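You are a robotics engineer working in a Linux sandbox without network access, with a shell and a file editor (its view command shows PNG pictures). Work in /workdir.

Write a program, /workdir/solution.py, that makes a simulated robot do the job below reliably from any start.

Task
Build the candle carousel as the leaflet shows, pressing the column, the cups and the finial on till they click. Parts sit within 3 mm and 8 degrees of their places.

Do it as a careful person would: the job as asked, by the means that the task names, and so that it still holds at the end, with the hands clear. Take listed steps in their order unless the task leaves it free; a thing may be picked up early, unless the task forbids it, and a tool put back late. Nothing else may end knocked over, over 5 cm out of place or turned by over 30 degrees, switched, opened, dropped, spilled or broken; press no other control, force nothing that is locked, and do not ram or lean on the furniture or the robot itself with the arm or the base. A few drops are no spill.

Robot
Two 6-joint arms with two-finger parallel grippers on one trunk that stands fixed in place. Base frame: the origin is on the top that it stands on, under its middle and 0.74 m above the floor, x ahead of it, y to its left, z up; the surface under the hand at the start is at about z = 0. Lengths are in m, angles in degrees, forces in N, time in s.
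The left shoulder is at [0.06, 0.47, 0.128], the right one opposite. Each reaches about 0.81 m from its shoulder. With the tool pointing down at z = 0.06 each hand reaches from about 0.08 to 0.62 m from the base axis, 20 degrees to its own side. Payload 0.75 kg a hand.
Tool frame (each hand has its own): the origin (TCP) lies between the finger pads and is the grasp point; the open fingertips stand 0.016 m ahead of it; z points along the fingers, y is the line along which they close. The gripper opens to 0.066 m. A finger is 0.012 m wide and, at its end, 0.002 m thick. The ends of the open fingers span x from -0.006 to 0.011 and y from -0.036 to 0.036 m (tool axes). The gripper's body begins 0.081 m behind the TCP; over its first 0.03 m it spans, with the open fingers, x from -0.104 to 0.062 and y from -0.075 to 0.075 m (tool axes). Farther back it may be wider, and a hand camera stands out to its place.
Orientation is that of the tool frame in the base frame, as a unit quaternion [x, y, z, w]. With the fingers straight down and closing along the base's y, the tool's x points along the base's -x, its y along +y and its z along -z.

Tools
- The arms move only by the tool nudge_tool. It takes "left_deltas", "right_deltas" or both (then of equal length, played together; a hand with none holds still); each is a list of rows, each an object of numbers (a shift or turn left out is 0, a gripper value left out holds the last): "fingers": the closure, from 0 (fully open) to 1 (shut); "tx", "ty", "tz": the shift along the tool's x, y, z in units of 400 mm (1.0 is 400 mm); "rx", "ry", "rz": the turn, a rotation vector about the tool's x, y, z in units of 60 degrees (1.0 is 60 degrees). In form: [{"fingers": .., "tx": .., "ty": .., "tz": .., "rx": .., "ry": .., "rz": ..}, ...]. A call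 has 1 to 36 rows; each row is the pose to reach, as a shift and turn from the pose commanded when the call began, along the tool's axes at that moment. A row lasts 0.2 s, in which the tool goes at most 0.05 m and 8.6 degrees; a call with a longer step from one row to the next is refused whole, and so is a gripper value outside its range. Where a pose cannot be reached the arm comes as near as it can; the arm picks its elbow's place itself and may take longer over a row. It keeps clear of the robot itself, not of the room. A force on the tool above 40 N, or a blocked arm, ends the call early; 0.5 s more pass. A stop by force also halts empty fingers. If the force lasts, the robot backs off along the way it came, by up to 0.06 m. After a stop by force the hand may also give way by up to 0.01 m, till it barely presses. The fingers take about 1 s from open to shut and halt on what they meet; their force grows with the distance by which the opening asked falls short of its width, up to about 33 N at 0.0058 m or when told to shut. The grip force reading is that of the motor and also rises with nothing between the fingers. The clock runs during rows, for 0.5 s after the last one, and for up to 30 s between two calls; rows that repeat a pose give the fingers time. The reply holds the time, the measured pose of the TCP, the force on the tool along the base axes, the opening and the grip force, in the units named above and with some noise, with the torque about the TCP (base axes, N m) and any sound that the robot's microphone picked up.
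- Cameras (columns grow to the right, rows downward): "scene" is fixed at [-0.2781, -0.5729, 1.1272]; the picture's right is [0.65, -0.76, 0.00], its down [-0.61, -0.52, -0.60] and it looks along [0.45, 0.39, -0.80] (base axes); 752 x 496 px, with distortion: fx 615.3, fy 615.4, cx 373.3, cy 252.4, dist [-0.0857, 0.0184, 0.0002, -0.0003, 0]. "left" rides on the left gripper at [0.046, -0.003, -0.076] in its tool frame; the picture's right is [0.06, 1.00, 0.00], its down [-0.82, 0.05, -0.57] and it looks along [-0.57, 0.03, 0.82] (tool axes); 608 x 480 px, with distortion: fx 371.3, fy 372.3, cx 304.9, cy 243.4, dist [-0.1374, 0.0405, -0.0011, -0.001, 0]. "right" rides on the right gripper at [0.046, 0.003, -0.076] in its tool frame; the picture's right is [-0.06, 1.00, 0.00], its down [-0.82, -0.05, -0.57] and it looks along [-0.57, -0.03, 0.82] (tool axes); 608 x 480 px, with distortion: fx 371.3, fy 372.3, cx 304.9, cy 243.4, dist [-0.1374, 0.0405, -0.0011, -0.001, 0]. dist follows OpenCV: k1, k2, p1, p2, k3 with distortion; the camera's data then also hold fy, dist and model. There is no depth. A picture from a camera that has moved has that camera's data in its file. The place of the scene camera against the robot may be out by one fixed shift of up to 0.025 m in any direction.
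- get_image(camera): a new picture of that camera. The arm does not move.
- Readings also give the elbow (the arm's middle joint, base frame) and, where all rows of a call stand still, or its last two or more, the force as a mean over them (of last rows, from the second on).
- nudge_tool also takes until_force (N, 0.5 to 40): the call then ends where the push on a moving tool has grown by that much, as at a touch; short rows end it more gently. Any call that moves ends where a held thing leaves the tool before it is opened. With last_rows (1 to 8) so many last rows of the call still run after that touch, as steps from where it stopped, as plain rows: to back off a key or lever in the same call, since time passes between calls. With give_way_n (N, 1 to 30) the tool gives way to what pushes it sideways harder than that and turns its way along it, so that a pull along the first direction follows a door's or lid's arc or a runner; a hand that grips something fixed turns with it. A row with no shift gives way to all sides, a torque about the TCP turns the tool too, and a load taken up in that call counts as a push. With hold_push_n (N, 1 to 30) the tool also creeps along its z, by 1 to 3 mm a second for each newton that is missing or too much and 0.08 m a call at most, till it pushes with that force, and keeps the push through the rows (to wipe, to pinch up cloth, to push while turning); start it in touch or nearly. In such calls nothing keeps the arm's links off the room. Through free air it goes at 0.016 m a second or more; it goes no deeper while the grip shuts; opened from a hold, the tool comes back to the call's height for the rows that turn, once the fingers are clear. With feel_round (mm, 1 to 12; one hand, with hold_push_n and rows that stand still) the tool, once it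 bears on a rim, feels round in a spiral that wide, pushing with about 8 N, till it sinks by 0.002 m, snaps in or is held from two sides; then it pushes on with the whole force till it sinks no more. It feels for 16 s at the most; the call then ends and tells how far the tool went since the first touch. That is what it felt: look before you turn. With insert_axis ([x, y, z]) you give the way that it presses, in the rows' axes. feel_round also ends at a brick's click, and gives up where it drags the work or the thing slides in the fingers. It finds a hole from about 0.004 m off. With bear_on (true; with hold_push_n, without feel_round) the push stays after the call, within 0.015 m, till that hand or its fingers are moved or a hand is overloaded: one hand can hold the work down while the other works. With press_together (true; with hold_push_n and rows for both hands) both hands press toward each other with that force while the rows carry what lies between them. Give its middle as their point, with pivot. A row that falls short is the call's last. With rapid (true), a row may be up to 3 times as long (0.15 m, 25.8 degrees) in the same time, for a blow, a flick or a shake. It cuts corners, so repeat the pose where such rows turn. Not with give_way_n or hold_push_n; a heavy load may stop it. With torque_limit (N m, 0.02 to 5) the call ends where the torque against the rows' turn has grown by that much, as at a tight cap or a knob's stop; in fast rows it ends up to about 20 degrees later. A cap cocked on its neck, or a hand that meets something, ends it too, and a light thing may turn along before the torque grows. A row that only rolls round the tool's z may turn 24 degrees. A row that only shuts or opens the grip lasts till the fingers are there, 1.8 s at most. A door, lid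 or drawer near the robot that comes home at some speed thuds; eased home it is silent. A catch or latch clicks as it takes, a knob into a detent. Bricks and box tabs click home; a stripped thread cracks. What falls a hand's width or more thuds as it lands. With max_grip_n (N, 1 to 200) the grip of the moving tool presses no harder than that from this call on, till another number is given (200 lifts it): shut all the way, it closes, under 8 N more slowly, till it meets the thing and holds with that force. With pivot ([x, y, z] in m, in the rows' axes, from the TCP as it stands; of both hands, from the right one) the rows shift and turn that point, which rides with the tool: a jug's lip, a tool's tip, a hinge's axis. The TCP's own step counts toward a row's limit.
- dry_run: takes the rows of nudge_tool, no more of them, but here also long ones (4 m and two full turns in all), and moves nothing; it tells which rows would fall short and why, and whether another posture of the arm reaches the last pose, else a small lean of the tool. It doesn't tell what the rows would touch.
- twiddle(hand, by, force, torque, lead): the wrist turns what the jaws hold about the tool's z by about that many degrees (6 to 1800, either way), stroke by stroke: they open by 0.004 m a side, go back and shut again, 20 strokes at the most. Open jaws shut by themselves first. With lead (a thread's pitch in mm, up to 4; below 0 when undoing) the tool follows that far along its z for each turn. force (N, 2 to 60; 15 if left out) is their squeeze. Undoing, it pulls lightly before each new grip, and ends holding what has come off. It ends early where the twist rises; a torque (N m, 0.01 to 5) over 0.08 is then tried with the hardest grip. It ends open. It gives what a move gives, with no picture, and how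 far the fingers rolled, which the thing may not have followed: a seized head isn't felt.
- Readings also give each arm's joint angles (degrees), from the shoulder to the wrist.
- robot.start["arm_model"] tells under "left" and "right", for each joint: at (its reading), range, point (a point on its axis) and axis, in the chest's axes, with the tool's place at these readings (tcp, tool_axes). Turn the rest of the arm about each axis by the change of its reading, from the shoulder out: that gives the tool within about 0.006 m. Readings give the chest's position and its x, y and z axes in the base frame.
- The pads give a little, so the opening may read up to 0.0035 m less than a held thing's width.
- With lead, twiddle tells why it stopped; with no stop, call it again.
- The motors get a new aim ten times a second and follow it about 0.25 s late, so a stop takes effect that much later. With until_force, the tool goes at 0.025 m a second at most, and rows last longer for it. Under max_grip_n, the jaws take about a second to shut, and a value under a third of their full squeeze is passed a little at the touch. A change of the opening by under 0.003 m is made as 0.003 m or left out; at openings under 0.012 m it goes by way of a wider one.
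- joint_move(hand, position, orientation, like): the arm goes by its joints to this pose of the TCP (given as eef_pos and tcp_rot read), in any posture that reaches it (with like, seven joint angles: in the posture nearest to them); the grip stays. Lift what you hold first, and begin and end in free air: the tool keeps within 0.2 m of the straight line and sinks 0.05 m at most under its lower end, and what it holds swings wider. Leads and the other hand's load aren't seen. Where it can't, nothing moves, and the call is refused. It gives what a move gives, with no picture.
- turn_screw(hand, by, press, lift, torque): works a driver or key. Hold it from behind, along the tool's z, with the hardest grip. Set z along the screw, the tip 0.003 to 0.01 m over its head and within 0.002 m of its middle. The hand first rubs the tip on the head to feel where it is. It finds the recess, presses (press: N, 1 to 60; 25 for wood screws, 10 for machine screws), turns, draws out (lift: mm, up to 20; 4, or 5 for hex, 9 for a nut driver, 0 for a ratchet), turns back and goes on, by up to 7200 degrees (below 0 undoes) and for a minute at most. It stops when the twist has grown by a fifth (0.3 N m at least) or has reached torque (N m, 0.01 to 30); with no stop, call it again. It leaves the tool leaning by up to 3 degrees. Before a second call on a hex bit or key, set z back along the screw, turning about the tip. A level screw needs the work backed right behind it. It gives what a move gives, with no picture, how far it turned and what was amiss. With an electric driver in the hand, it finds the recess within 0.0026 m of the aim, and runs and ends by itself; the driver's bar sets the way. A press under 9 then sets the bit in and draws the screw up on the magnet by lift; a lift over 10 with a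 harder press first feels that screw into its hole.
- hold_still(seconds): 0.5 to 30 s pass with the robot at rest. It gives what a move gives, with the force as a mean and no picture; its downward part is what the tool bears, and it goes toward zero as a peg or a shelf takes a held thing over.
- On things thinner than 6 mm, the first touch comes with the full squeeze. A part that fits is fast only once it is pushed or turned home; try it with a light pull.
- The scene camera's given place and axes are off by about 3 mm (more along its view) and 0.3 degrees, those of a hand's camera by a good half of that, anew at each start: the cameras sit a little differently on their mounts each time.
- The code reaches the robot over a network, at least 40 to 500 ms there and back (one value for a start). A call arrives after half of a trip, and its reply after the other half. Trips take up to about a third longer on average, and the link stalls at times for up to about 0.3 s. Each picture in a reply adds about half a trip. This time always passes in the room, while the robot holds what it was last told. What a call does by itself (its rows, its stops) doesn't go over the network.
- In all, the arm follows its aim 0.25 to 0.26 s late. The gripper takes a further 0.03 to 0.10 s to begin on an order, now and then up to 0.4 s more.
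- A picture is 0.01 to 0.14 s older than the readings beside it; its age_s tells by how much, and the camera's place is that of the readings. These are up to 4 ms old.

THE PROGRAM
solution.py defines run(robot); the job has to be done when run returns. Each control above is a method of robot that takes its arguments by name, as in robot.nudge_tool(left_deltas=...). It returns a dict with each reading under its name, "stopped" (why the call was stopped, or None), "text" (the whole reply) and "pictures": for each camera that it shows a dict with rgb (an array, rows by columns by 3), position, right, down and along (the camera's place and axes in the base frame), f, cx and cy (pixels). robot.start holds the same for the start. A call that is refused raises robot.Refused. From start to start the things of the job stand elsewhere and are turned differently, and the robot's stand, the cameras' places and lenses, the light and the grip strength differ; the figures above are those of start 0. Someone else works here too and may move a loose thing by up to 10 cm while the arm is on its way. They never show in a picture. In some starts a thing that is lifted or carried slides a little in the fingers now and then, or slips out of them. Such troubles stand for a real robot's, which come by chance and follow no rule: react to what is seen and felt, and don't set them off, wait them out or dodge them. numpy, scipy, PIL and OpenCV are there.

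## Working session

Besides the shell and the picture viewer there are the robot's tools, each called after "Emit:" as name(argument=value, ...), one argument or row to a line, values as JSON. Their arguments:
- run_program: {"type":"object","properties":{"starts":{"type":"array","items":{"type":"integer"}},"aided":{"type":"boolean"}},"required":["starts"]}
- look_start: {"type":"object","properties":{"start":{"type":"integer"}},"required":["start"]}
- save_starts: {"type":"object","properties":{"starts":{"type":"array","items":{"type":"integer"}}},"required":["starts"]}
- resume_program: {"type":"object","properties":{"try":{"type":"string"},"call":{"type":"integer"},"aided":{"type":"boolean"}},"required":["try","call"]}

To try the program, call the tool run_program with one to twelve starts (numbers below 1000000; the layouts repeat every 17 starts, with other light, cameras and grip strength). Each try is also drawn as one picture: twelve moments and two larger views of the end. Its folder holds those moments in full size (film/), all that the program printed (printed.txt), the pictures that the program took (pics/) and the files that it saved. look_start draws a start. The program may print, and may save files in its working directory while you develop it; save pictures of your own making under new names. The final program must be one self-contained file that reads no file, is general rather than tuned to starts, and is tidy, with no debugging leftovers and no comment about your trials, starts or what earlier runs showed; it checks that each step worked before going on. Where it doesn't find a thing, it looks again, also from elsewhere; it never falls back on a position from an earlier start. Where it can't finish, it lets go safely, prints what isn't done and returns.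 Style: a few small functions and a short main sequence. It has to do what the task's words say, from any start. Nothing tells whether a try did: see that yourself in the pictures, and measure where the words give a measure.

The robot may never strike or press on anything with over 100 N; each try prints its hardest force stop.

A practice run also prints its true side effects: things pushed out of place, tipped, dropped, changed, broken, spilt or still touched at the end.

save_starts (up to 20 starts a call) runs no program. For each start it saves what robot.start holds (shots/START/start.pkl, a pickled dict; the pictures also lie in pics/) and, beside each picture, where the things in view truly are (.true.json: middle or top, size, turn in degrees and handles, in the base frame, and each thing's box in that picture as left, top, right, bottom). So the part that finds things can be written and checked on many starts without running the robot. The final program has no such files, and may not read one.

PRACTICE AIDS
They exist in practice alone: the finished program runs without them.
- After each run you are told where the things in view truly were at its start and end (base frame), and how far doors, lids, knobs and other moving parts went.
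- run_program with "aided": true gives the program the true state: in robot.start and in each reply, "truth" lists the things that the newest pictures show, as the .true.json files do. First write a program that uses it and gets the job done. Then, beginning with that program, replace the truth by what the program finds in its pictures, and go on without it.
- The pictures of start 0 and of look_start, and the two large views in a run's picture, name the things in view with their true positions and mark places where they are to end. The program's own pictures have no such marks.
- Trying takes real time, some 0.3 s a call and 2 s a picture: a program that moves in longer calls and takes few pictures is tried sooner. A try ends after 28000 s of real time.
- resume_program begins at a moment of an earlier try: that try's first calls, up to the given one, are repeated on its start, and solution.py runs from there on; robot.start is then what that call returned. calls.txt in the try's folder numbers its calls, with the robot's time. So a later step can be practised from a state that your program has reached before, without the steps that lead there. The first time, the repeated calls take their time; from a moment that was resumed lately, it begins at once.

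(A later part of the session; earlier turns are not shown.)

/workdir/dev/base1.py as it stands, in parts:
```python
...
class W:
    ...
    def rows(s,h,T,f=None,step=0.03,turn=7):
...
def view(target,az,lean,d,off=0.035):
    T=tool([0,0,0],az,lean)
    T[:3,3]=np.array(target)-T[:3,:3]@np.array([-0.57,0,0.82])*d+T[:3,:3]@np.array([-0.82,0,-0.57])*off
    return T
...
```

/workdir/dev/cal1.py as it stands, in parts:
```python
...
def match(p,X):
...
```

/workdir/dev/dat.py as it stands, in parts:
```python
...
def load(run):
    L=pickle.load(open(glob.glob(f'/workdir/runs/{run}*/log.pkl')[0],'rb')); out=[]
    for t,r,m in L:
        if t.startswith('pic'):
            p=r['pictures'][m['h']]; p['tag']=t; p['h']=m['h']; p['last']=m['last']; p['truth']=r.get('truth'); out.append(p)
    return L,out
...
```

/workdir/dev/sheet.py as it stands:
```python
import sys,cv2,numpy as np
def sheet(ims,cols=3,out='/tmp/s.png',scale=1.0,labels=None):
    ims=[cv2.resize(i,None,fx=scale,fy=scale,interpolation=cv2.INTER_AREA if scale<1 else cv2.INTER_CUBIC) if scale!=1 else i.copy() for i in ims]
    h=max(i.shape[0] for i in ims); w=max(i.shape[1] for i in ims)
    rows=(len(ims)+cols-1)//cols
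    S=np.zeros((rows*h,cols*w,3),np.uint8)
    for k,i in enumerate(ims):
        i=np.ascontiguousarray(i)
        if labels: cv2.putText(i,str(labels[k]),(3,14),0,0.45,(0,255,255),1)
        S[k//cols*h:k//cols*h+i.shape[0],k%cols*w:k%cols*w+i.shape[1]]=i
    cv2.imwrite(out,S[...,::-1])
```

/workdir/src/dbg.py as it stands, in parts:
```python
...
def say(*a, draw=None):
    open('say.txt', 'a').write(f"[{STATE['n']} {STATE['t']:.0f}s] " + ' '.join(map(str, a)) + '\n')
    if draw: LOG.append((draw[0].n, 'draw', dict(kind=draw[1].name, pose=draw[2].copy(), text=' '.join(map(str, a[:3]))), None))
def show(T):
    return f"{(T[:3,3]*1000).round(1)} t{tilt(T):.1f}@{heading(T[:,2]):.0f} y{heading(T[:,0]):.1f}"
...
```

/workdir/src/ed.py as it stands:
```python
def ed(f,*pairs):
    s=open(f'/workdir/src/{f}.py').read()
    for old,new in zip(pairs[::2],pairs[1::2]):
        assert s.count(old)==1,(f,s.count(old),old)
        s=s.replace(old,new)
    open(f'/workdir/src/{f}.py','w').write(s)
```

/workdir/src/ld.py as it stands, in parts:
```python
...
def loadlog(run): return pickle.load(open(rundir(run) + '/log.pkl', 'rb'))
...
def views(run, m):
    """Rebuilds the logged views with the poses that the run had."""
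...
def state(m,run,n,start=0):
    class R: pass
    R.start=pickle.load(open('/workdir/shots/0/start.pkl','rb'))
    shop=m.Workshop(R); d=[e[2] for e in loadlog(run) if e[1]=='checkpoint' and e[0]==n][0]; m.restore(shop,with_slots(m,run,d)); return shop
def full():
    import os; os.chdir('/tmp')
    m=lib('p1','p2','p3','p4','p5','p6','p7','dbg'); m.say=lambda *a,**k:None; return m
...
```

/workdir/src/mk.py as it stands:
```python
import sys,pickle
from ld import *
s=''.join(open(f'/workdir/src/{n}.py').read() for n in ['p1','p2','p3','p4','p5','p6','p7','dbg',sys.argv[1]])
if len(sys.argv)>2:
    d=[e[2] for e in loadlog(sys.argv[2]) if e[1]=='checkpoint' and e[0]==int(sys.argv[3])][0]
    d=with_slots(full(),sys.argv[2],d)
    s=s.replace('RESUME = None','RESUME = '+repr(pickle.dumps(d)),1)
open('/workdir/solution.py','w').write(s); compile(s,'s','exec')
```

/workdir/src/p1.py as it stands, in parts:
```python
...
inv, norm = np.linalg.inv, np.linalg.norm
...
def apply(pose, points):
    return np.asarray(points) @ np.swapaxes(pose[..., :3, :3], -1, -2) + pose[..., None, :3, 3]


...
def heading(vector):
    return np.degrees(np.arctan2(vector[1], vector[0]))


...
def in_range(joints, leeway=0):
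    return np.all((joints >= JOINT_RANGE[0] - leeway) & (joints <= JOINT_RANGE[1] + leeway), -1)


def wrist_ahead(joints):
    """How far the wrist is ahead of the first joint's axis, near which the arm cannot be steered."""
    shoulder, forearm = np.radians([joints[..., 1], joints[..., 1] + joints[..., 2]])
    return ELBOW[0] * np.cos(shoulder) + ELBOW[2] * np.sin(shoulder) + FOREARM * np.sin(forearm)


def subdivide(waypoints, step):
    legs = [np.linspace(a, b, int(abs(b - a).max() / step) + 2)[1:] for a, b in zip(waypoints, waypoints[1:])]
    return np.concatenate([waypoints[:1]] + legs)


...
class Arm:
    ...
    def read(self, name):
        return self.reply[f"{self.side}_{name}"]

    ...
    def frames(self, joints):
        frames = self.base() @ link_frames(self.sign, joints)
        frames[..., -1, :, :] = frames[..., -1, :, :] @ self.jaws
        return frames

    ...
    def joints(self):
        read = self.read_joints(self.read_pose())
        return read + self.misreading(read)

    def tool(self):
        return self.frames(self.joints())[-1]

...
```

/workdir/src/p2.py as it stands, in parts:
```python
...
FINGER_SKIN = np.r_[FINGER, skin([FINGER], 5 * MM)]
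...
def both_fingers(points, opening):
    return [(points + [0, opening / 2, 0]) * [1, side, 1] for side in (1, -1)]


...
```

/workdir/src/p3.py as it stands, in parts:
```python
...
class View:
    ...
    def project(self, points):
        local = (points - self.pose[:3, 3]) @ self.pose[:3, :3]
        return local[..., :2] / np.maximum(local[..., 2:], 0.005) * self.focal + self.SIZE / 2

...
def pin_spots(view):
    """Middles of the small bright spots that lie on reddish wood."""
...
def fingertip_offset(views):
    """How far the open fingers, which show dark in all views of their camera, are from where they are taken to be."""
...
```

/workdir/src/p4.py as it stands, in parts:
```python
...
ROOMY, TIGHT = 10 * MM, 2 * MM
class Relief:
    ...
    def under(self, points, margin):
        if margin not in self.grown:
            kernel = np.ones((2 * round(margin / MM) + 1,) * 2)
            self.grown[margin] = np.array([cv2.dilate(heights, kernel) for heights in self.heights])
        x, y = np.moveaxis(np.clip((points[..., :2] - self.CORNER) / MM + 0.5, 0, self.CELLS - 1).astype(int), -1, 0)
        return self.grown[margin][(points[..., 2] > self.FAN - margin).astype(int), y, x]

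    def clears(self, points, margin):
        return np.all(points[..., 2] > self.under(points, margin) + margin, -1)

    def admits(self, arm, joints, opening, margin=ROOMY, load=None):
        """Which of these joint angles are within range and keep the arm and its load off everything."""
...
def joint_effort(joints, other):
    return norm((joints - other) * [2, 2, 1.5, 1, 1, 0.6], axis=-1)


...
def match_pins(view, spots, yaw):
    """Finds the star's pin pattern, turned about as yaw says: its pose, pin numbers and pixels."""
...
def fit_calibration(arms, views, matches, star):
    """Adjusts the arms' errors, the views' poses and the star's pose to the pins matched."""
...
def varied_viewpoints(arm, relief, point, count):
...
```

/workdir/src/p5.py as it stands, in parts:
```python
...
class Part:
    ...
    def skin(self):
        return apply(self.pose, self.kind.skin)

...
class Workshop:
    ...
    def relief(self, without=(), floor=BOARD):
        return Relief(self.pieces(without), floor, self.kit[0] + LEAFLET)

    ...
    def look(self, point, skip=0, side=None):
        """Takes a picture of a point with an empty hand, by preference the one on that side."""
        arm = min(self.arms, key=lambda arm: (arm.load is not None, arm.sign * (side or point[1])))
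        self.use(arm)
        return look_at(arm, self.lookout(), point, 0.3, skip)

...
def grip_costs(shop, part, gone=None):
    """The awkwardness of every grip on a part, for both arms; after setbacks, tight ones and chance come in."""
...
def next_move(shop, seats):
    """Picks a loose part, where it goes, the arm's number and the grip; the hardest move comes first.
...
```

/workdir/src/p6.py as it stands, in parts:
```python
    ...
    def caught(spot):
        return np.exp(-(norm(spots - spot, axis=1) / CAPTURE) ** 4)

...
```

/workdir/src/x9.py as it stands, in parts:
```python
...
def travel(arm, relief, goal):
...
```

```bash
cd /workdir/src; export OMP_NUM_THREADS=1; python dr.py 031_start433 307f 310f 476f 479f 493f 636f; ../sy 031_start433 310 380 'confirm|search|  down' | cut -c1-120; ../st 029 | tail -8
```

```text
310 hold cup 0.98 1 open 0.0183 [0 0.1 -0.1] [-0.2 0.1 -0]
310 hover [0 0] [0.2 0.1 17] [68 43 49 -0.2 87 -111]
320 end [-0.1 -0.2 7.2] 12 False
321 touch cup False [-0 0.1]
323 hold cup 1.00 1 open 0.0183 [-0.8 0.1 -0.1] [-0.2 -2.1 -0]
331 hover [1.5 -0.5] [0.1 -0.7 15] [68 43 50 -0.7 85 -111]
345 end [-1 0 7.4] 12 False
346 touch cup False [-1.7 0.2]
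348 hold cup 0.95 1 open 0.0183 [-0.7 0 -0.2] [0 -1.8 0]
356 hover [2 0.5] [-1.7 0.6 12] [70 43 52 -5 84 -109]
368 end [-0.1 -1.2 8.5] 9.3 False
369 touch cup False [-0.4 -1]
371 hold cup 0.98 1 open 0.0183 [-0.2 0 -0] [-0.1 -0.6 -0]
374 hover [-1.5 1.5] [0.6 -0.3 19] [70 41 52 -4 84 -109]
404 col + cup +++++ can +++++ hub + van -++++++ fin ---+
406 col + cup ++++
column 12 of 12 xy rms 1.1 z [0.3 1.5 1.9 2.9 3. ] F [11.4 17.5 23.1]
cup 59 of 65 xy rms 1.1 z [-5.4 -3.1 -0.7  0.9  2.1] F [13.1 17.9 23.4]
candle 55 of 56 xy rms 1.1 z [-3.5 -1.3 -0.3  1.3  3. ] F [ 1.4  8.9 15.3]
hub 11 of 11 xy rms 0.9 z [-1.5 -1.5 -0.9 -0.3  1. ] F [ 3.3  6.3 10.5]
vane 64 of 84 xy rms 1.7 z [-4.  -3.1 -1.8 -0.6  1.5] F [ 3.   6.8 10.4]
finial 10 of 13 xy rms 0.8 z [0.7 1.1 2.  2.8 3.3] F [3.8 8.3 9.7]
```

View /tmp/a.png

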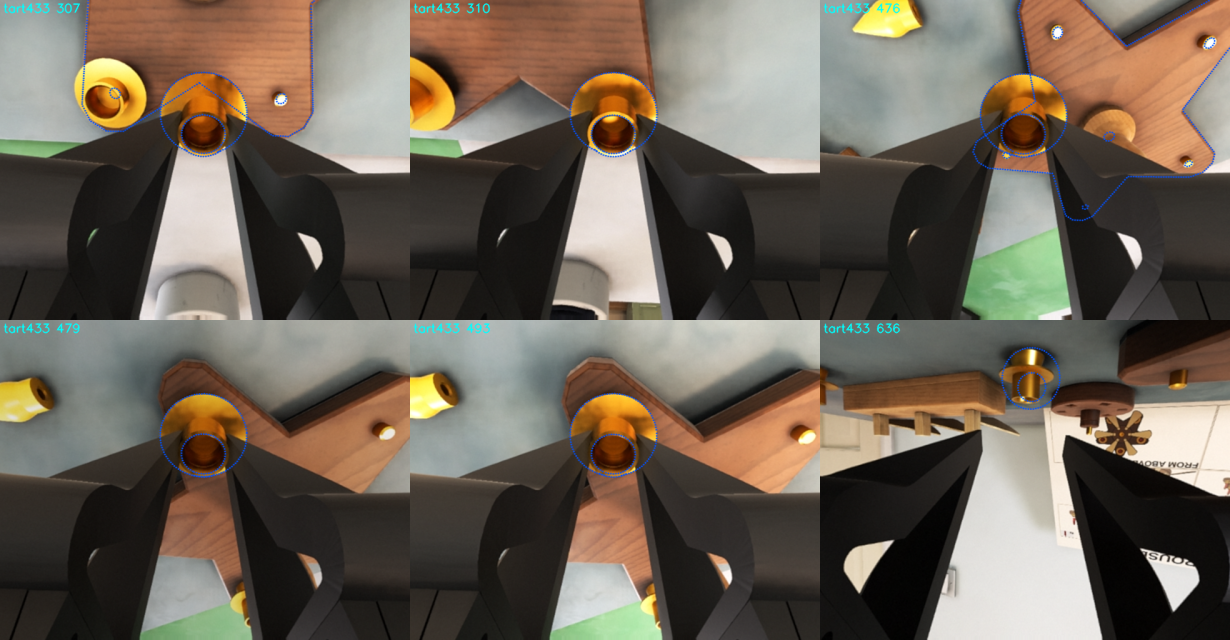

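```bash
cd /workdir/src; cat > t55.py <<'E'
import glob,re,sys,numpy as np
kind=sys.argv[1]; rows=[]
for d in sorted(sum([glob.glob(f'/workdir/runs/{r}*') for r in sys.argv[2:]],[])):
    downs=[]; lean=None; k=0
    for l in open(d+'/say.txt'):
        m=re.match(r'\[(\d+) \d+s\] (.*)',l)
        if not m: continue
        n,t=int(m[1]),m[2]; nums=lambda s:[float(x) for x in re.findall(r'-?\d+\.?\d*',s)]
        if t.startswith('MOVE'): lean=int(t.split()[-1]); k=0
        if t.startswith('hover'): downs=[]; spot=nums(t)[:2]
        if t.startswith('  down'): downs.append(nums(t))
        if t.startswith('end'): end=nums(t)
        if t.startswith('touch '+kind):
            ok=t.split()[2]=='True'; D=np.array(downs); k+=1
            g=lambda f:(D[D[:,1]>=f][0,4] if len(D) and (D[:,1]>=f).any() else None)
            rows.append((d[-3:],n,k,ok,lean,g(2),g(10),end[2],end[3]))
for r in rows:
    if not r[3]: print(*r)
ok=[r for r in rows if r[3]]
print(len(ok),len(rows)); np.set_printoptions(precision=1,suppress=True,linewidth=200)
print('first held',np.sort([r[5] for r in ok if r[5] is not None])[::4]); print('at 10',np.sort([r[6] for r in ok if r[6] is not None]))
E
python t55.py cup 027 029 030 031
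```

```text
379 306 1 False 15 6.7 6.2 6.2 10.4
380 315 1 False 15 3.7 2.2 -0.4 35.4
380 347 2 False 15 3.8 2.2 0.4 33.0
380 365 3 False 15 14.6 13.3 13.3 11.8
380 384 4 False 15 11.9 11.9 11.9 8.6
380 409 5 False 15 8.0 7.7 7.3 14.7
381 264 1 False -15 5.9 4.1 0.9 34.6
381 455 1 False 0 3.2 -0.3 -1.9 35.1
381 489 2 False 0 9.8 4.7 2.9 32.1
381 518 3 False 0 3.3 2.1 1.6 32.1
382 380 1 False 0 4.2 2.0 -3.3 32.1
382 415 2 False 0 0.5 0.5 0.1 34.6
383 349 1 False 15 9.6 6.5 6.5 12.2
383 412 1 False 0 7.4 6.9 6.9 15.9
385 295 1 False 15 3.8 3.0 -3.6 35.8
385 315 2 False 15 8.3 8.4 8.4 13.6
385 340 3 False 15 9.0 9.0 9.0 14.1
385 356 4 False 15 8.9 8.6 7.8 16.7
385 379 5 False 15 8.9 8.3 8.3 15.1
385 399 6 False 15 8.9 8.4 8.2 14.7
385 419 7 False 15 9.0 9.0 9.0 12.9
385 542 1 False 0 8.3 8.2 8.2 16.3
392 213 1 False 45 9.0 9.0 9.0 17.7
392 346 1 False 0 5.0 1.5 -4.7 33.5
392 383 2 False 0 -0.0 -0.1 -0.5 38.0
395 297 1 False 0 7.5 7.2 7.2 14.9
398 292 1 False 0 4.3 1.8 -5.3 36.2
403 215 1 False 45 8.2 8.2 8.2 13.4
422 350 1 False 15 4.6 2.1 -1.9 33.4
424 333 1 False 15 7.0 6.3 6.3 12.9
424 355 2 False 15 10.2 7.3 6.9 12.6
424 371 3 False 15 12.7 6.2 6.2 12.5
424 394 4 False 15 6.6 6.7 6.7 10.0
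424 411 5 False 15 9.3 9.5 9.5 14.1
424 429 6 False 15 8.3 7.1 6.5 13.3
424 452 7 False 15 6.5 6.7 6.7 8.5
428 662 1 False 15 8.3 8.1 8.1 15.7
433 321 1 False 0 8.3 7.2 7.2 12.8
433 346 2 False 0 7.6 7.4 7.4 12.3
433 369 3 False 0 8.7 8.5 8.5 9.3
433 390 4 False 0 8.8 7.7 7.7 11.9
433 414 5 False 0 8.5 7.9 7.9 12.2
433 435 6 False 0 10.4 10.5 10.5 8.1
433 455 7 False 0 8.8 7.8 7.8 12.8
433 491 8 False 0 7.5 6.3 6.3 12.3
433 513 9 False 0 9.4 9.3 9.3 10.9
433 532 10 False 0 7.3 6.5 6.5 11.8
433 549 11 False 0 6.7 6.7 6.7 8.7
433 572 12 False 0 9.6 9.6 9.6 13.7
433 593 13 False 0 7.3 7.2 7.2 10.3
433 609 14 False 0 9.4 9.5 9.5 11.2
434 399 1 False -15 7.4 6.3 6.3 13.6
434 418 2 False -15 6.5 6.5 6.5 10.9
434 437 3 False -15 7.2 6.6 6.6 12.2
434 456 4 False -15 7.1 7.1 7.1 10.0
434 473 5 False -15 9.4 9.4 9.4 11.3
434 487 6 False -15 9.6 9.6 9.6 13.0
434 508 7 False -15 9.5 9.4 9.4 14.3
203 261
first held [ 1.   2.2  3.2  3.5  3.8  4.1  4.3  4.5  4.7  4.8  4.8  4.9  5.   5.1  5.2  5.2  5.3  5.3  5.4  5.4  5.5  5.7  5.7  5.8  5.9  6.   6.   6.   6.1  6.1  6.2  6.2  6.3  6.3  6.4  6.4  6.5  6.6  6.6
  6.6  6.7  6.9  6.9  7.1  7.2  7.5  8.1  8.8  9.1 10.4 11.7]
at 10 [-2.7 -2.1 -1.5 -1.1 -1.1 -0.5 -0.3 -0.2  0.2  0.2  0.2  0.6  0.9  1.   1.   1.   1.1  1.2  1.5  1.5  1.6  1.8  1.8  1.9  2.   2.   2.1  2.2  2.2  2.3  2.3  2.3  2.4  2.4  2.5  2.5  2.6  2.6  2.8
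  2.8  2.9  2.9  3.   3.   3.   3.1  3.1  3.1  3.1  3.2  3.2  3.2  3.3  3.3  3.3  3.3  3.4  3.4  3.5  3.5  3.5  3.5  3.5  3.5  3.6  3.6  3.6  3.6  3.6  3.7  3.7  3.7  3.7  3.8  3.8  3.8  3.8  3.8
  3.8  3.9  3.9  3.9  3.9  3.9  3.9  4.   4.   4.   4.   4.   4.   4.   4.   4.   4.   4.   4.1  4.1  4.1  4.1  4.1  4.1  4.1  4.2  4.2  4.2  4.2  4.2  4.2  4.2  4.2  4.3  4.3  4.3  4.3  4.3  4.3
  4.3  4.4  4.4  4.4  4.4  4.4  4.5  4.5  4.5  4.5  4.5  4.5  4.5  4.5  4.5  4.5  4.6  4.6  4.6  4.6  4.6  4.6  4.6  4.6  4.6  4.7  4.7  4.7  4.7  4.7  4.8  4.8  4.8  4.8  4.8  4.8  4.8  4.9  4.9
  4.9  5.   5.   5.   5.   5.   5.   5.   5.1  5.1  5.2  5.2  5.2  5.2  5.3  5.3  5.3  5.4  5.4  5.4  5.5  5.5  5.5  5.5  5.6  5.6  5.6  5.6  5.7  5.7  5.8  5.9  5.9  5.9  6.   6.1  6.3  6.3]
```

```bash
cd /workdir/src; export OMP_NUM_THREADS=1; cat > t56.py <<'E'
from ld import *
m=full(); run=sys.argv[1]; L=loadlog(run)
for n in map(int,sys.argv[2:]):
    shop=state(m,run,n); r=[e[3] for e in L if e[0]<=n and e[3] and 'left_eef_pos' in e[3]][-1]
    for a in shop.arms: a.reply=r
    a=shop.busy; q=a.joints(); print(n,a.side,q,m.show(a.tool()),a.read('opening'),a.load)
    R=shop.relief(); fr=a.frames(q)
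    print('range',m.in_range(q),m.wrist_ahead(q))
    tips=np.concatenate(m.both_fingers(m.FINGER_SKIN,a.read('opening')))
    for name,P in (('tips',m.apply(fr[-1],tips)),('hand',m.apply(fr[-1],m.HAND_SKIN)),('fore',m.apply(fr[2],m.FOREARM_SKIN))):
        for mg in (0,.002,.005,.01):
            d=P[:,2]-R.under(P,mg)-mg; print(name,mg,(d.min()*1000).round(1),P[d.argmin()].round(3),end=' | ')
        print()
E
python t56.py 031_start433 636 638 640
```

```text
636 left [ 82.1  46.2  63.6 -67.2  54.2  93.9] [ 294.  -132.4   87.9] t119.8@-23 y156.3 0.0351 None
range True 0.5400117250377011
tips 0 60.4 [ 0.3 -0.2  0.1] | tips 0.002 53.8 [ 0.3 -0.1  0.1] | tips 0.005 49.2 [ 0.3 -0.1  0.1] | tips 0.01 43.2 [ 0.3 -0.1  0.1] | 
hand 0 56.8 [ 0.2 -0.1  0.1] | hand 0.002 54.8 [ 0.2 -0.1  0.1] | hand 0.005 51.8 [ 0.2 -0.1  0.1] | hand 0.01 46.8 [ 0.2 -0.1  0.1] | 
fore 0 134.7 [ 0.2 -0.1  0.1] | fore 0.002 132.7 [ 0.2 -0.1  0.1] | fore 0.005 129.7 [ 0.2 -0.1  0.1] | fore 0.01 -815.9 [0.1 0.  0.2] | 
638 left [ 84.9  39.7  64.3 -63.7  59.   89. ] [ 267.2 -124.5  146. ] t119.7@-23 y156.5 0.0351 None
range True 0.5284039069482602
tips 0 118.6 [ 0.3 -0.1  0.1] | tips 0.002 114.1 [ 0.2 -0.1  0.1] | tips 0.005 104.4 [ 0.2 -0.1  0.1] | tips 0.01 97.5 [ 0.3 -0.1  0.1] | 
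hand 0 -768.5 [ 0.1 -0.   0.2] | hand 0.002 -770.6 [ 0.1 -0.   0.2] | hand 0.005 -773.6 [ 0.1 -0.   0.2] | hand 0.01 -778.7 [ 0.1 -0.1  0.2] | 
fore 0 -774.3 [ 0.1 -0.   0.2] | fore 0.002 -776.3 [ 0.1 -0.   0.2] | fore 0.005 -783.2 [ 0.1 -0.   0.2] | fore 0.01 -792.0 [ 0.1 -0.   0.2] | 
640 left [ 87.8  34.4  62.5 -61.   64.8  84.1] [ 240.1 -115.2  204.8] t119.3@-23 y157.4 0.0351 None
range True 0.5165309488247756
tips 0 177.5 [ 0.3 -0.1  0.2] | tips 0.002 175.5 [ 0.3 -0.1  0.2] | tips 0.005 172.5 [ 0.3 -0.1  0.2] | tips 0.01 163.6 [ 0.2 -0.1  0.2] | 
hand 0 -724.7 [ 0.1 -0.   0.3] | hand 0.002 -726.7 [ 0.1 -0.   0.3] | hand 0.005 -734.2 [ 0.1 -0.   0.3] | hand 0.01 -739.2 [ 0.1 -0.   0.3] | 
fore 0 -729.1 [ 0.1 -0.   0.3] | fore 0.002 -731.1 [ 0.1 -0.   0.3] | fore 0.005 -734.1 [ 0.1 -0.   0.3] | fore 0.01 -741.0 [ 0.1 -0.1  0.3] | 
```

```bash
cd /workdir; ./sy 031_start426 100 2000 'confirm|  down|hold|hover|refit|host|grasp|end|touch' | cut -c1-150 | tail -42; cat src/x9.py | head -50
```

```text
609 detour 1.2861260772955863 101 120
609 MOVE cup right from [259 -277 36] t121@-39 y141 to [298 -297 22] t60@121 y120 False lean -75
613 SETBACK a cup is not where it was
626 examine cup 0.13 0.87 [-1.9 -3.7 -2.8] 2.0
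626 examine cup 0.14 0.98 [2.5 -7.2 0.9] 0.8
632 search [0.3 -0.3 0] 0 [] ['[277 -292 18] t57@141 y141']
634 search [0.3 -0.3 0] 3 [] ['[277 -292 20] t57@141 y141']
634 detour inf 20 0
634 MOVE cup right from [277 -292 20] t57@141 y141 to [262 54 33] t0.2@146 y-0.5 True lean 15
651 to [262 54 33] t0.2@146 y-0.5 True
678 ['heard: snap']
683 MOVE cup right from [290 -218 12] t0.1@133 y132 to [261 -43 35] t0.3@149 y-0.8 True lean 0
698 to [261 -43 35] t0.3@149 y-0.8 True
701 DROP cup [263 -44 72] t0.2@164 y-151
702 SETBACK dropped cup
717 examine cup 0.35 0.98 [5.4 -3.6 2.4] 0.8
723 search [0.3 -0 0] 0 [] ['[262 -47 63] t160@23 y-156']
726 search [0.3 -0 0] 3 [] ['[261 -43 41] t28@-22 y-22']
726 detour inf 20 0
726 detour inf 101 120
726 SETBACK no hand can bring a cup to its seat
737 examine cup 0.64 0.70 [5.8 -2.6 3.5] 0.5
737 detour inf 20 0
737 detour inf 101 120
737 SETBACK no hand can bring a cup to its seat
747 examine cup 0.58 0.86 [4.1 -2.1 0.7] 1.4
747 detour inf 20 0
747 detour inf 101 120
747 SETBACK no hand can bring a cup to its seat
759 examine cup 0.45 0.79 [5.1 -1.6 0.9] 1.4
759 detour inf 20 0
759 detour inf 101 120
759 SETBACK no hand can bring a cup to its seat
768 examine cup 0.37 0.77 [4.6 -1.7 -0.1] 0.4
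768 detour inf 20 0
768 detour inf 101 120
768 SETBACK no hand can bring a cup to its seat
781 examine cup 0.43 0.84 [6.2 -1.8 3] 1.5
781 detour inf 20 0
781 detour inf 101 120
781 SETBACK no hand can bring a cup to its seat
781 GIVEN UP
RESUME = None
_take_stock, _travel, _take, _advance = take_stock, travel, take, advance
DROPS, COUNT = {}, {}
class Enough(Exception): pass
def take_stock(shop):
    global RESUME
    if RESUME: restore(shop, pickle.loads(RESUME)); RESUME = None
    elif shop.built: checkpoint(shop); LOG[-1][2]['setback'] = True
    if not STATE.pop('skip', False): _take_stock(shop); checkpoint(shop)
def take(shop, arm, part, grip):
    _take(shop, arm, part, grip)
    if not shop.stumbles:
        COUNT[part.kind] = COUNT.get(part.kind, 0) + 1
        STATE['drop'] = DROPS.pop((part.kind, COUNT[part.kind]), None)
def advance(shop, seats):
    if seats[0].kind is VANE: raise Enough
    _advance(shop, seats)
def travel(arm, relief, goal):
    share = arm.load and STATE.pop('drop', None)
    if share and share > 1: STATE['drop'], share = 1, None
    if not share: return _travel(arm, relief, goal)
    arm.follow = lambda path, **k: Arm.follow(arm, path[:max(1, int(share * len(path)))])
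    try: _travel(arm, relief, goal)
    finally: del arm.follow
    say('DROP', arm.load.kind.name, show(arm.tool() @ arm.load.pose))
    arm.set_opening(HANDLING[arm.load.kind].width + 0.012)
    raise Setback(f'dropped {arm.load.kind.name}')
def run(robot):
    rng = np.random.default_rng(int(abs(np.sum(robot.start['left_eef_pos']) * 1e6)))
    keys = [(COLUMN, 1)] * int(rng.random() < 0.6) + [(CUP, int(k) + 1) for k in rng.permutation(5)[:4]] + [(CANDLE, int(k) + 1) for k in rng.permutation(5)[:2]] + [(HUB, 1)]
    for key in keys: DROPS[key] = rng.uniform(0.25, 1.25)
    try:
        robot = Spy(robot); shop, troubles = Workshop(robot), (Setback, robot.Refused)
        try:
            while shop.stumbles < 7:
                try: take_stock(shop); build(shop); break
                except troubles as trouble: say('SETBACK', trouble); shop.stumbles += 1
            print('GIVEN UP'); say('GIVEN UP')
        except Enough: print('built up to the hub')
        finish(shop, troubles)
    except Exception: say(traceback.format_exc()[-900:]); print('CRASH')
    finally: save()
```

```bash
cd /workdir/src; export OMP_NUM_THREADS=1; cat ed.py; cp -r /workdir/src /workdir/bak31 2>/dev/null; cat > t57.py <<'E'
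from ld import *
m=full()
def spots(view,thr,ratio):
    red, green, blue = np.moveaxis(view.rgb.astype(np.float32), 2, 0)
    excess = green - cv2.morphologyEx(cv2.GaussianBlur(green, (0, 0), 1), cv2.MORPH_OPEN, np.ones((23, 23)))
    peak = cv2.dilate(cv2.GaussianBlur(excess, (0, 0), 1.5), np.ones((21, 21)))
    bright = (excess > 0.55 * peak) & (peak > thr) & (red > 0.95 * blue)
    count, labels, stats, centres = cv2.connectedComponentsWithStats(bright.astype(np.uint8))
    wood = (red > np.where(red > 245, ratio, 1.2) * green) & (view.clear > 0)
    out = []
    for label in range(1, count):
        width, height, area = stats[label, 2:]
        if 12 < area < 500 and area > 0.45 * max(width, height) ** 2:
            spot = (labels == label).astype(np.uint8)
            around = cv2.dilate(spot, np.ones((13, 13))) > cv2.dilate(spot, np.ones((7, 7)))
            if wood[around].mean() > 0.7: out.append(centres[label])
    return np.reshape(out, (-1, 2))
for run in sys.argv[1:]:
    V=views(run,m); vs=[V[k] for k in range(1,26)]
    for thr,ratio in ((35,1.2),(35,1.06),(25,1.06),(20,1.03)):
        r=[]
        for v in vs:
            S=spots(v,thr,ratio); mt=m.match_pins(v,S,0); r.append(f'{len(mt[1]) if mt else 0}/{len(S)}')
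        print(run[-3:],thr,ratio,' '.join(r))
E
python t57.py 031_start438 031_start436 027_start380 029_start402
```

```text
def ed(f,*pairs):
    s=open(f'/workdir/src/{f}.py').read()
    for old,new in zip(pairs[::2],pairs[1::2]):
        assert s.count(old)==1,(f,s.count(old),old)
        s=s.replace(old,new)
    open(f'/workdir/src/{f}.py','w').write(s)
438 35 1.2 4/4 6/6 6/9 6/10 4/12 6/10 6/8 5/9 5/13 5/6 5/5 6/10 4/5 0/2 5/6 5/8 0/1 4/4 6/6 0/2 5/6 0/5 0/5 4/4 5/6
438 35 1.06 4/4 6/6 6/9 6/10 4/12 6/10 6/8 5/9 5/13 5/6 5/6 6/10 4/5 4/9 6/9 5/8 0/4 5/6 6/6 0/3 5/7 0/6 0/7 6/7 5/6
438 25 1.06 4/5 6/7 6/9 6/11 4/14 6/10 6/9 5/7 5/13 5/7 5/7 6/11 4/16 4/14 6/10 5/12 0/4 5/5 6/7 0/5 5/9 0/6 0/6 6/8 5/7
438 20 1.03 4/6 6/8 6/11 6/11 5/22 6/12 6/10 5/8 5/15 5/11 5/12 6/12 4/12 4/13 6/9 5/8 0/7 6/7 6/12 0/6 6/12 0/9 0/10 6/8 5/9
436 35 1.2 4/5 6/8 6/8 6/8 4/7 6/8 6/8 5/7 6/13 6/8 5/7 6/10 5/6 5/5 5/5 6/9 5/7 4/5 5/6 5/7 6/6 5/7 6/6 6/7 5/6
436 35 1.06 4/5 6/8 6/8 6/8 4/7 6/8 6/8 5/7 6/13 6/8 5/7 6/10 5/6 5/6 5/5 6/9 5/8 4/7 5/6 5/8 6/6 5/7 6/6 6/7 5/6
436 25 1.06 4/5 6/9 6/11 6/7 4/10 6/8 6/8 5/7 6/16 6/9 5/7 6/10 5/6 5/7 6/6 6/9 5/8 4/8 5/6 5/12 6/7 5/9 6/8 6/9 5/5
436 20 1.03 4/7 6/10 6/11 6/8 4/10 6/9 6/10 5/8 6/17 6/10 5/7 6/12 5/7 5/14 5/8 6/10 5/9 4/9 5/6 5/16 6/11 5/11 6/9 6/9 5/9
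380 35 1.2 6/9 5/8 5/7 6/8 4/7 6/8 6/9 6/13 5/10 5/7 6/10 6/10 5/7 4/5 5/7 6/7 6/9 5/6 4/5 5/7 5/6 5/6 6/7 6/7 4/8
380 35 1.06 6/10 5/8 5/7 6/9 4/7 6/8 6/10 6/13 5/10 5/7 6/10 6/10 5/7 4/6 5/7 6/7 6/9 5/6 4/5 5/7 5/6 5/6 6/7 6/7 4/8
380 25 1.06 6/11 5/12 5/8 6/9 4/10 6/10 6/11 6/13 5/12 5/6 6/12 6/11 5/6 4/6 5/8 6/8 6/9 5/7 4/6 5/11 5/6 5/6 6/6 6/7 4/9
380 20 1.03 6/10 5/10 5/9 6/12 4/10 6/10 6/13 6/15 5/13 5/8 6/14 6/12 5/7 4/9 5/10 6/7 6/9 5/8 4/6 5/12 5/9 5/6 6/9 6/8 4/12
402 35 1.2 4/5 6/6 6/8 6/8 4/8 6/8 6/10 5/6 5/13 5/6 5/5 6/12 5/5 6/9 5/6 6/10 5/9 4/6 5/7 5/6 4/7 6/9 5/8 6/7 5/5
402 35 1.06 4/5 6/8 6/9 6/8 4/8 6/8 6/10 5/6 5/15 5/6 5/5 6/12 5/5 6/10 5/6 6/10 5/10 4/6 5/7 5/6 4/7 6/9 5/8 6/7 5/5
402 25 1.06 4/4 6/9 6/12 6/8 4/13 6/8 6/10 5/7 5/16 5/7 5/5 6/13 5/6 6/11 5/7 6/11 5/11 4/7 6/8 5/6 4/8 6/11 5/10 6/8 5/5
402 20 1.03 4/6 6/10 6/13 6/9 4/13 6/11 6/10 6/8 5/19 6/11 5/7 6/14 5/6 6/11 5/9 6/14 5/13 4/9 5/7 5/7 4/12 6/14 5/11 6/9 5/6
```

```bash
cd /workdir/src; export OMP_NUM_THREADS=1; python - <<'E'
from ed import ed
ed('p3','wood = (red > 1.2 * green) & (view.clear > 0)','wood = (red > np.where(red > 245, 1.06, 1.2) * green) & (view.clear > 0)',
 '''        smooth = cv2.GaussianBlur(self.rgb''','''        self.clear[cv2.erode(self.rgb.min(2), np.ones((9, 9))) > GLARE] = 0
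        smooth = cv2.GaussianBlur(self.rgb''',
 '''# what shade does to hue, saturation and brightness
''','''# what shade does to hue, saturation and brightness
GLARE = 248                                                     # brightness above which a picture tells nothing
''')
ed('p4','def varied_viewpoints(arm, relief, point, count):\n    dice = np.random.default_rng(0)','def varied_viewpoints(arm, relief, point, count, seed):\n    dice = np.random.default_rng(seed)',
 'def calibrate(arms, relief):','def calibrate(arms, relief, seed):',
 'star[:3, 3] + [0, 0, 0.03], count):','star[:3, 3] + [0, 0, 0.03], count, seed):',
 'if not matches[-1] or matches.count(None) > 4:','if not matches[-1] or max(matches[:12].count(None), matches[12:].count(None)) > 5:',
 '''        joints = np.atleast_2d(joints)
        free = in_range(joints) & (wrist_ahead(joints) > 0.05)
        frames = arm.frames(joints[free])
        tips = np.concatenate(both_fingers(FINGER_SKIN, opening) + ([] if load is None else [load]))
        free[free] = (self.clears(apply(frames[:, -1], tips), margin)
''','''        joints = np.atleast_2d(joints)
        free = in_range(joints) & (wrist_ahead(joints) > 0.05)
        frames = arm.frames(joints[free])
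        free[free] = (self.clears(apply(frames[:, -1], fingers_and(load, opening)), margin)
''',
 '''class Relief:''','''def fingers_and(load, opening):
    return np.concatenate(both_fingers(FINGER_SKIN, opening) + ([load.skin()] if load else []))


class Relief:''',
 "routes, load = [np.array([start, goal])], arm.load and arm.load.skin()","routes, load = [np.array([start, goal])], arm.load",
 '''    for margin in (2 * ROOMY, ROOMY, TIGHT):
        for route in routes:
            path = subdivide(route, 1.5)
            heights = arm.frames(path)[:, -1, 2, 3]
            ends = np.minimum(joint_effort(path, start), joint_effort(path, goal)) < 8
''','''    for margin, escape in [(2 * ROOMY, 0), (ROOMY, 0), (TIGHT, 0), (TIGHT, 5), (TIGHT, 15)]:
        for route in routes:
            path = subdivide(route, 1.5)
            heights, gone = arm.frames(path)[:, -1, 2, 3], joint_effort(path, start)
            ends = np.minimum(gone - escape, joint_effort(path, goal)) < 8
''',
 "and relief.admits(arm, path[ends][1:-1], opening, TIGHT, load).all()):","and relief.admits(arm, path[ends & (gone > escape)][:-1], opening, TIGHT, load).all()):",
 '"""Moves to joint angles by a free way, straight if it can, else by raised detours."""','"""Moves to joint angles, straight if it can, else by raised detours; from a cramped place, by a quick way out."""')
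ed('p7','calibrate(shop.arms, high)','calibrate(shop.arms, high, shop.stumbles)',
 '''        if not shop.relief().admits(arm, arm.joints(), arm.read("opening"), ROOMY, arm.load and arm.load.skin())[0]:''',
 '''        if not shop.relief().clears(apply(arm.tool(), fingers_and(arm.load, arm.read("opening"))), 2 * ROOMY):''')
ed('p6','ROOMY, arm.load.skin())]','ROOMY, arm.load)]',
 '''        if not entered:
            odds *= 1 - 0.93 * caught(spot + touch)''','''        odds *= 1 - (0.5 if entered else 0.93) * caught(spot + touch)''')
ed('p5','0.008, 0.0062, (10, 45), True)','0.008, 0.0079, (10, 45), True)',
 'kind, taking, leaving = part.kind, grip_costs(shop, part), grip_costs(later, seat)','kind, taking, leaving = part.kind, grip_costs(shop, part), grip_costs(later, seat, part)',
 '''    taking, leaving = [grip_costs(shop, part) for part in parts], [grip_costs(shop, seat) for seat in seats]
''','''    taking = [grip_costs(shop, part) for part in parts]
    leaving = [grip_costs(shop, seat, parts[0] if len(parts) == 1 else None) for seat in seats]
''',
 'views.append(shop.look(spot, skip))','views.append(shop.look(spot, skip, -spot[1] if skip == 2 else None))')
E
grep -n "load.skin()\|admits(" p*.py | grep -v "_old\|_v2" | cut -c1-170; python t56.py 031_start433 636 | head -2; cat t45.py | head -40
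```

```text
p4.py:10:    return np.concatenate(both_fingers(FINGER_SKIN, opening) + ([load.skin()] if load else []))
p4.py:40:    def admits(self, arm, joints, opening, margin=ROOMY, load=None):
p4.py:70:                    and relief.admits(arm, path[~ends][::4], opening, margin, load).all()
p4.py:71:                    and relief.admits(arm, path[~ends], opening, margin, load).all()
p4.py:72:                    and relief.admits(arm, path[ends & (gone > escape)][:-1], opening, TIGHT, load).all()):
p4.py:89:    usable = np.flatnonzero(relief.admits(arm, joints, arm.read("opening"), 2 * ROOMY))
p4.py:150:    joints = joints[relief.admits(arm, joints, 0.066, 2 * ROOMY) & (joints[:, 4] > 20)]
p5.py:231:        usable[usable] = relief.admits(arm, angles[usable], opening, margin)
p5.py:237:        costs[usable] += cost * ~relief.admits(arm, arm.solve(shift(z=more) @ tools[usable]), opening, more)
p6.py:13:        if relief.admits(arm, arm.joints(), opening, 3 * TIGHT)[0]:
p6.py:128:    arm.set_opening(opening if relief.admits(arm, joints, opening, 0)[0] else opening - SLACK / 2)
p6.py:193:    merit[~relief.admits(arm, joints, arm.read("opening"), ROOMY, arm.load)] = -np.inf
p6.py:259:        if not shop.relief().admits(arm, arm.reach(hover @ inv(arm.load.pose)), arm.read("opening"), 0)[0]:
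636 left [ 82.1  46.2  63.6 -67.2  54.2  93.9] [ 294.  -132.4   87.9] t119.8@-23 y156.3 0.0351 None
range True 0.5400117250377011
"""t45 run n kind seed count: recovery of a part dropped anywhere, by the planner alone"""
from ld import *
import time,os
m=full(); run,n,kind,seed,count=sys.argv[1],int(sys.argv[2]),m.KINDS[sys.argv[3]],int(sys.argv[4]),int(sys.argv[5]); rng=np.random.default_rng(seed)
def move(shop,part,place,a,g):
    global line
    shop.loose.remove(part); line+=f" {'LR'[a]}{np.degrees(np.arctan2(-g[2,0],-g[2,2])):.0f}"
    if place in sum(shop.steps,[]): shop.built.append(place)
    else: shop.loose.append(m.Part(part.kind,place.pose)); line+=f'>t{m.tilt(place.pose):.0f}'
def turn_fan(shop,hub,angle):
    global line
    hub.offset=hub.offset@m.turn('z',np.clip(angle,-60,60)); line+=f' TURN{angle}'
def shove(shop,p):
    global line
    arm,a,b=m.best_shove(shop,p)
    if not arm: raise m.Setback('get at')
    d=(b-a)[:3,3]; line+=f' shove{(d*1000).round()[:2]}t{180-m.tilt(a):.0f}'
    p.pose=m.shift(*p.middle()+d*.75)@m.turn('z',rng.uniform(-20,20))@m.shift(*-p.middle())@p.pose
m.move,m.turn_fan,m.shove=move,turn_fan,shove
good=0
for k in range(count):
    shop=state(m,run,n); shop.stumbles=0
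    seats=shop.free([s for s in sum(shop.steps,[]) if s.kind is kind]); seats=[seats[i] for i in rng.permutation(len(seats))]
    shop.loose=[p for p in shop.loose if p.kind is not kind]; shop.built+=seats[1:]
    rel=shop.relief(floor=0)
    while True:
        x,y=shop.kit+rng.uniform([-.2,-.35],[.19,.35]); R=kind.tumbles+kind.teeters[:1]*(kind is m.VANE); rest=R[rng.integers(len(R))]
        part=m.loose_part(kind,m.shift(x,y,.012 if x-shop.kit[0]>-.122 else 0)@m.at_rest(kind,rest,rng.uniform(0,360)))
        if rel.under(part.skin(),.002).max()<.005 and (not os.environ.get('HARD') or np.isinf(m.grip_costs(shop,part).min())): break
    shop.loose.append(part); line=f'{(part.middle()[:2]*1000).round()} t{m.tilt(part.pose):.0f}@{m.heading(part.pose[:,2]):.0f}:'; t=time.time()
    for step in range(16):
        try: m.advance(shop,seats[:1])
        except m.Setback as e: line+='!'+('x' if 'get at' in str(e) else ''); shop.stumbles+=1
        if seats[0] in shop.built or shop.stumbles>=10: break
    ok=seats[0] in shop.built; good+=ok; print(line,'OK' if ok else 'FAIL',f'{time.time()-t:.0f}s',flush=True)
print(good,'of',count)
```

```bash
cd /workdir/src; export OMP_NUM_THREADS=1; cat > t58.py <<'E'
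from ld import *
import time
m=full()
def at(run,n):
    L=loadlog(run); shop=state(m,run,n); r=[e[3] for e in L if e[0]<=n and e[3] and 'left_eef_pos' in e[3]][-1]
    for a in shop.arms: a.reply=r; a.aim_known=True; a.follow=lambda p,**k: print('path',len(p))
    return shop
for n in (636,638):
    shop=at('031_start433',n); t=time.time()
    try: m.travel(shop.busy,shop.relief(),m.PARKED)
    except m.Setback as e: print(e)
    print(time.time()-t)
shop=at('031_start426',726); seats=shop.free(shop.steps[1]); r=m.next_move(shop,seats); print(r and (m.show(r[0].pose),m.show(r[1].pose),r[2]))
E
python t58.py; cat > t59.py <<'E'
from ld import *
m=full(); run=sys.argv[1]; V=views(run,m); vs=[V[k] for k in range(1,26)]
arms={}
for v in vs: v.arm=arms.setdefault(v.arm.side,v.arm); v.arm.errors=v.arm.errors*0
arms=list(arms.values()); star=m.match_pins(V[0],m.pin_spots(V[0]),0)[0]
spots=[m.pin_spots(v) for v in vs]; matches=[m.match_pins(v,o,m.heading(star[:,0])) for v,o in zip(vs,spots)]
star=m.fit_calibration(arms,vs,[x and x[1:] for x in matches],star); matches=[]
for view,own in zip(vs,spots):
    gaps=np.linalg.norm(view.project(m.apply(star,m.PIN_TOPS))[:,None]-np.r_[own,[[-99,-99]]],axis=2); seen=np.flatnonzero(gaps.min(1)<2.5)
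    matches.append((seen,own[gaps.argmin(1)[seen]]) if len(seen)>=3 else None); print(view.arm.side[0],len(seen),gaps.min(1)[seen].mean().round(2) if len(seen) else '',end=' | ')
print([m.fingertip_offset([v for v in vs if v.arm is a])*1000 for a in arms])
E
python t59.py 031_start438
```

```text
path 80
0.27916669845581055
path 64
5.604289531707764
('[261.7 -43.7  41.9] t28.1@-22 y-22.2', '[261.7 -44.2  33.9] t0.2@169 y-0.6', np.int64(1))
l 4 0.26 | l 6 0.24 | l 6 0.36 | l 6 0.28 | l 4 0.28 | l 6 0.33 | l 6 0.2 | l 5 0.15 | l 5 0.4 | l 5 0.28 | l 5 0.34 | l 6 0.24 | r 4 0.3 | r 4 0.52 | r 6 0.24 | r 5 0.24 | r 3 1.19 | r 5 0.33 | r 6 0.32 | r 0  | r 5 0.38 | r 1 1.6 | r 3 0.34 | r 6 0.16 | l 5 0.26 | [array([-0.5,  0. , -0.1]), array([ 0.8,  1. , -0.3])]
```

```bash
cd /workdir/src; export OMP_NUM_THREADS=1; python mk.py x3; cp -r /workdir/src /workdir/bak32
```

```text
(no output)
```

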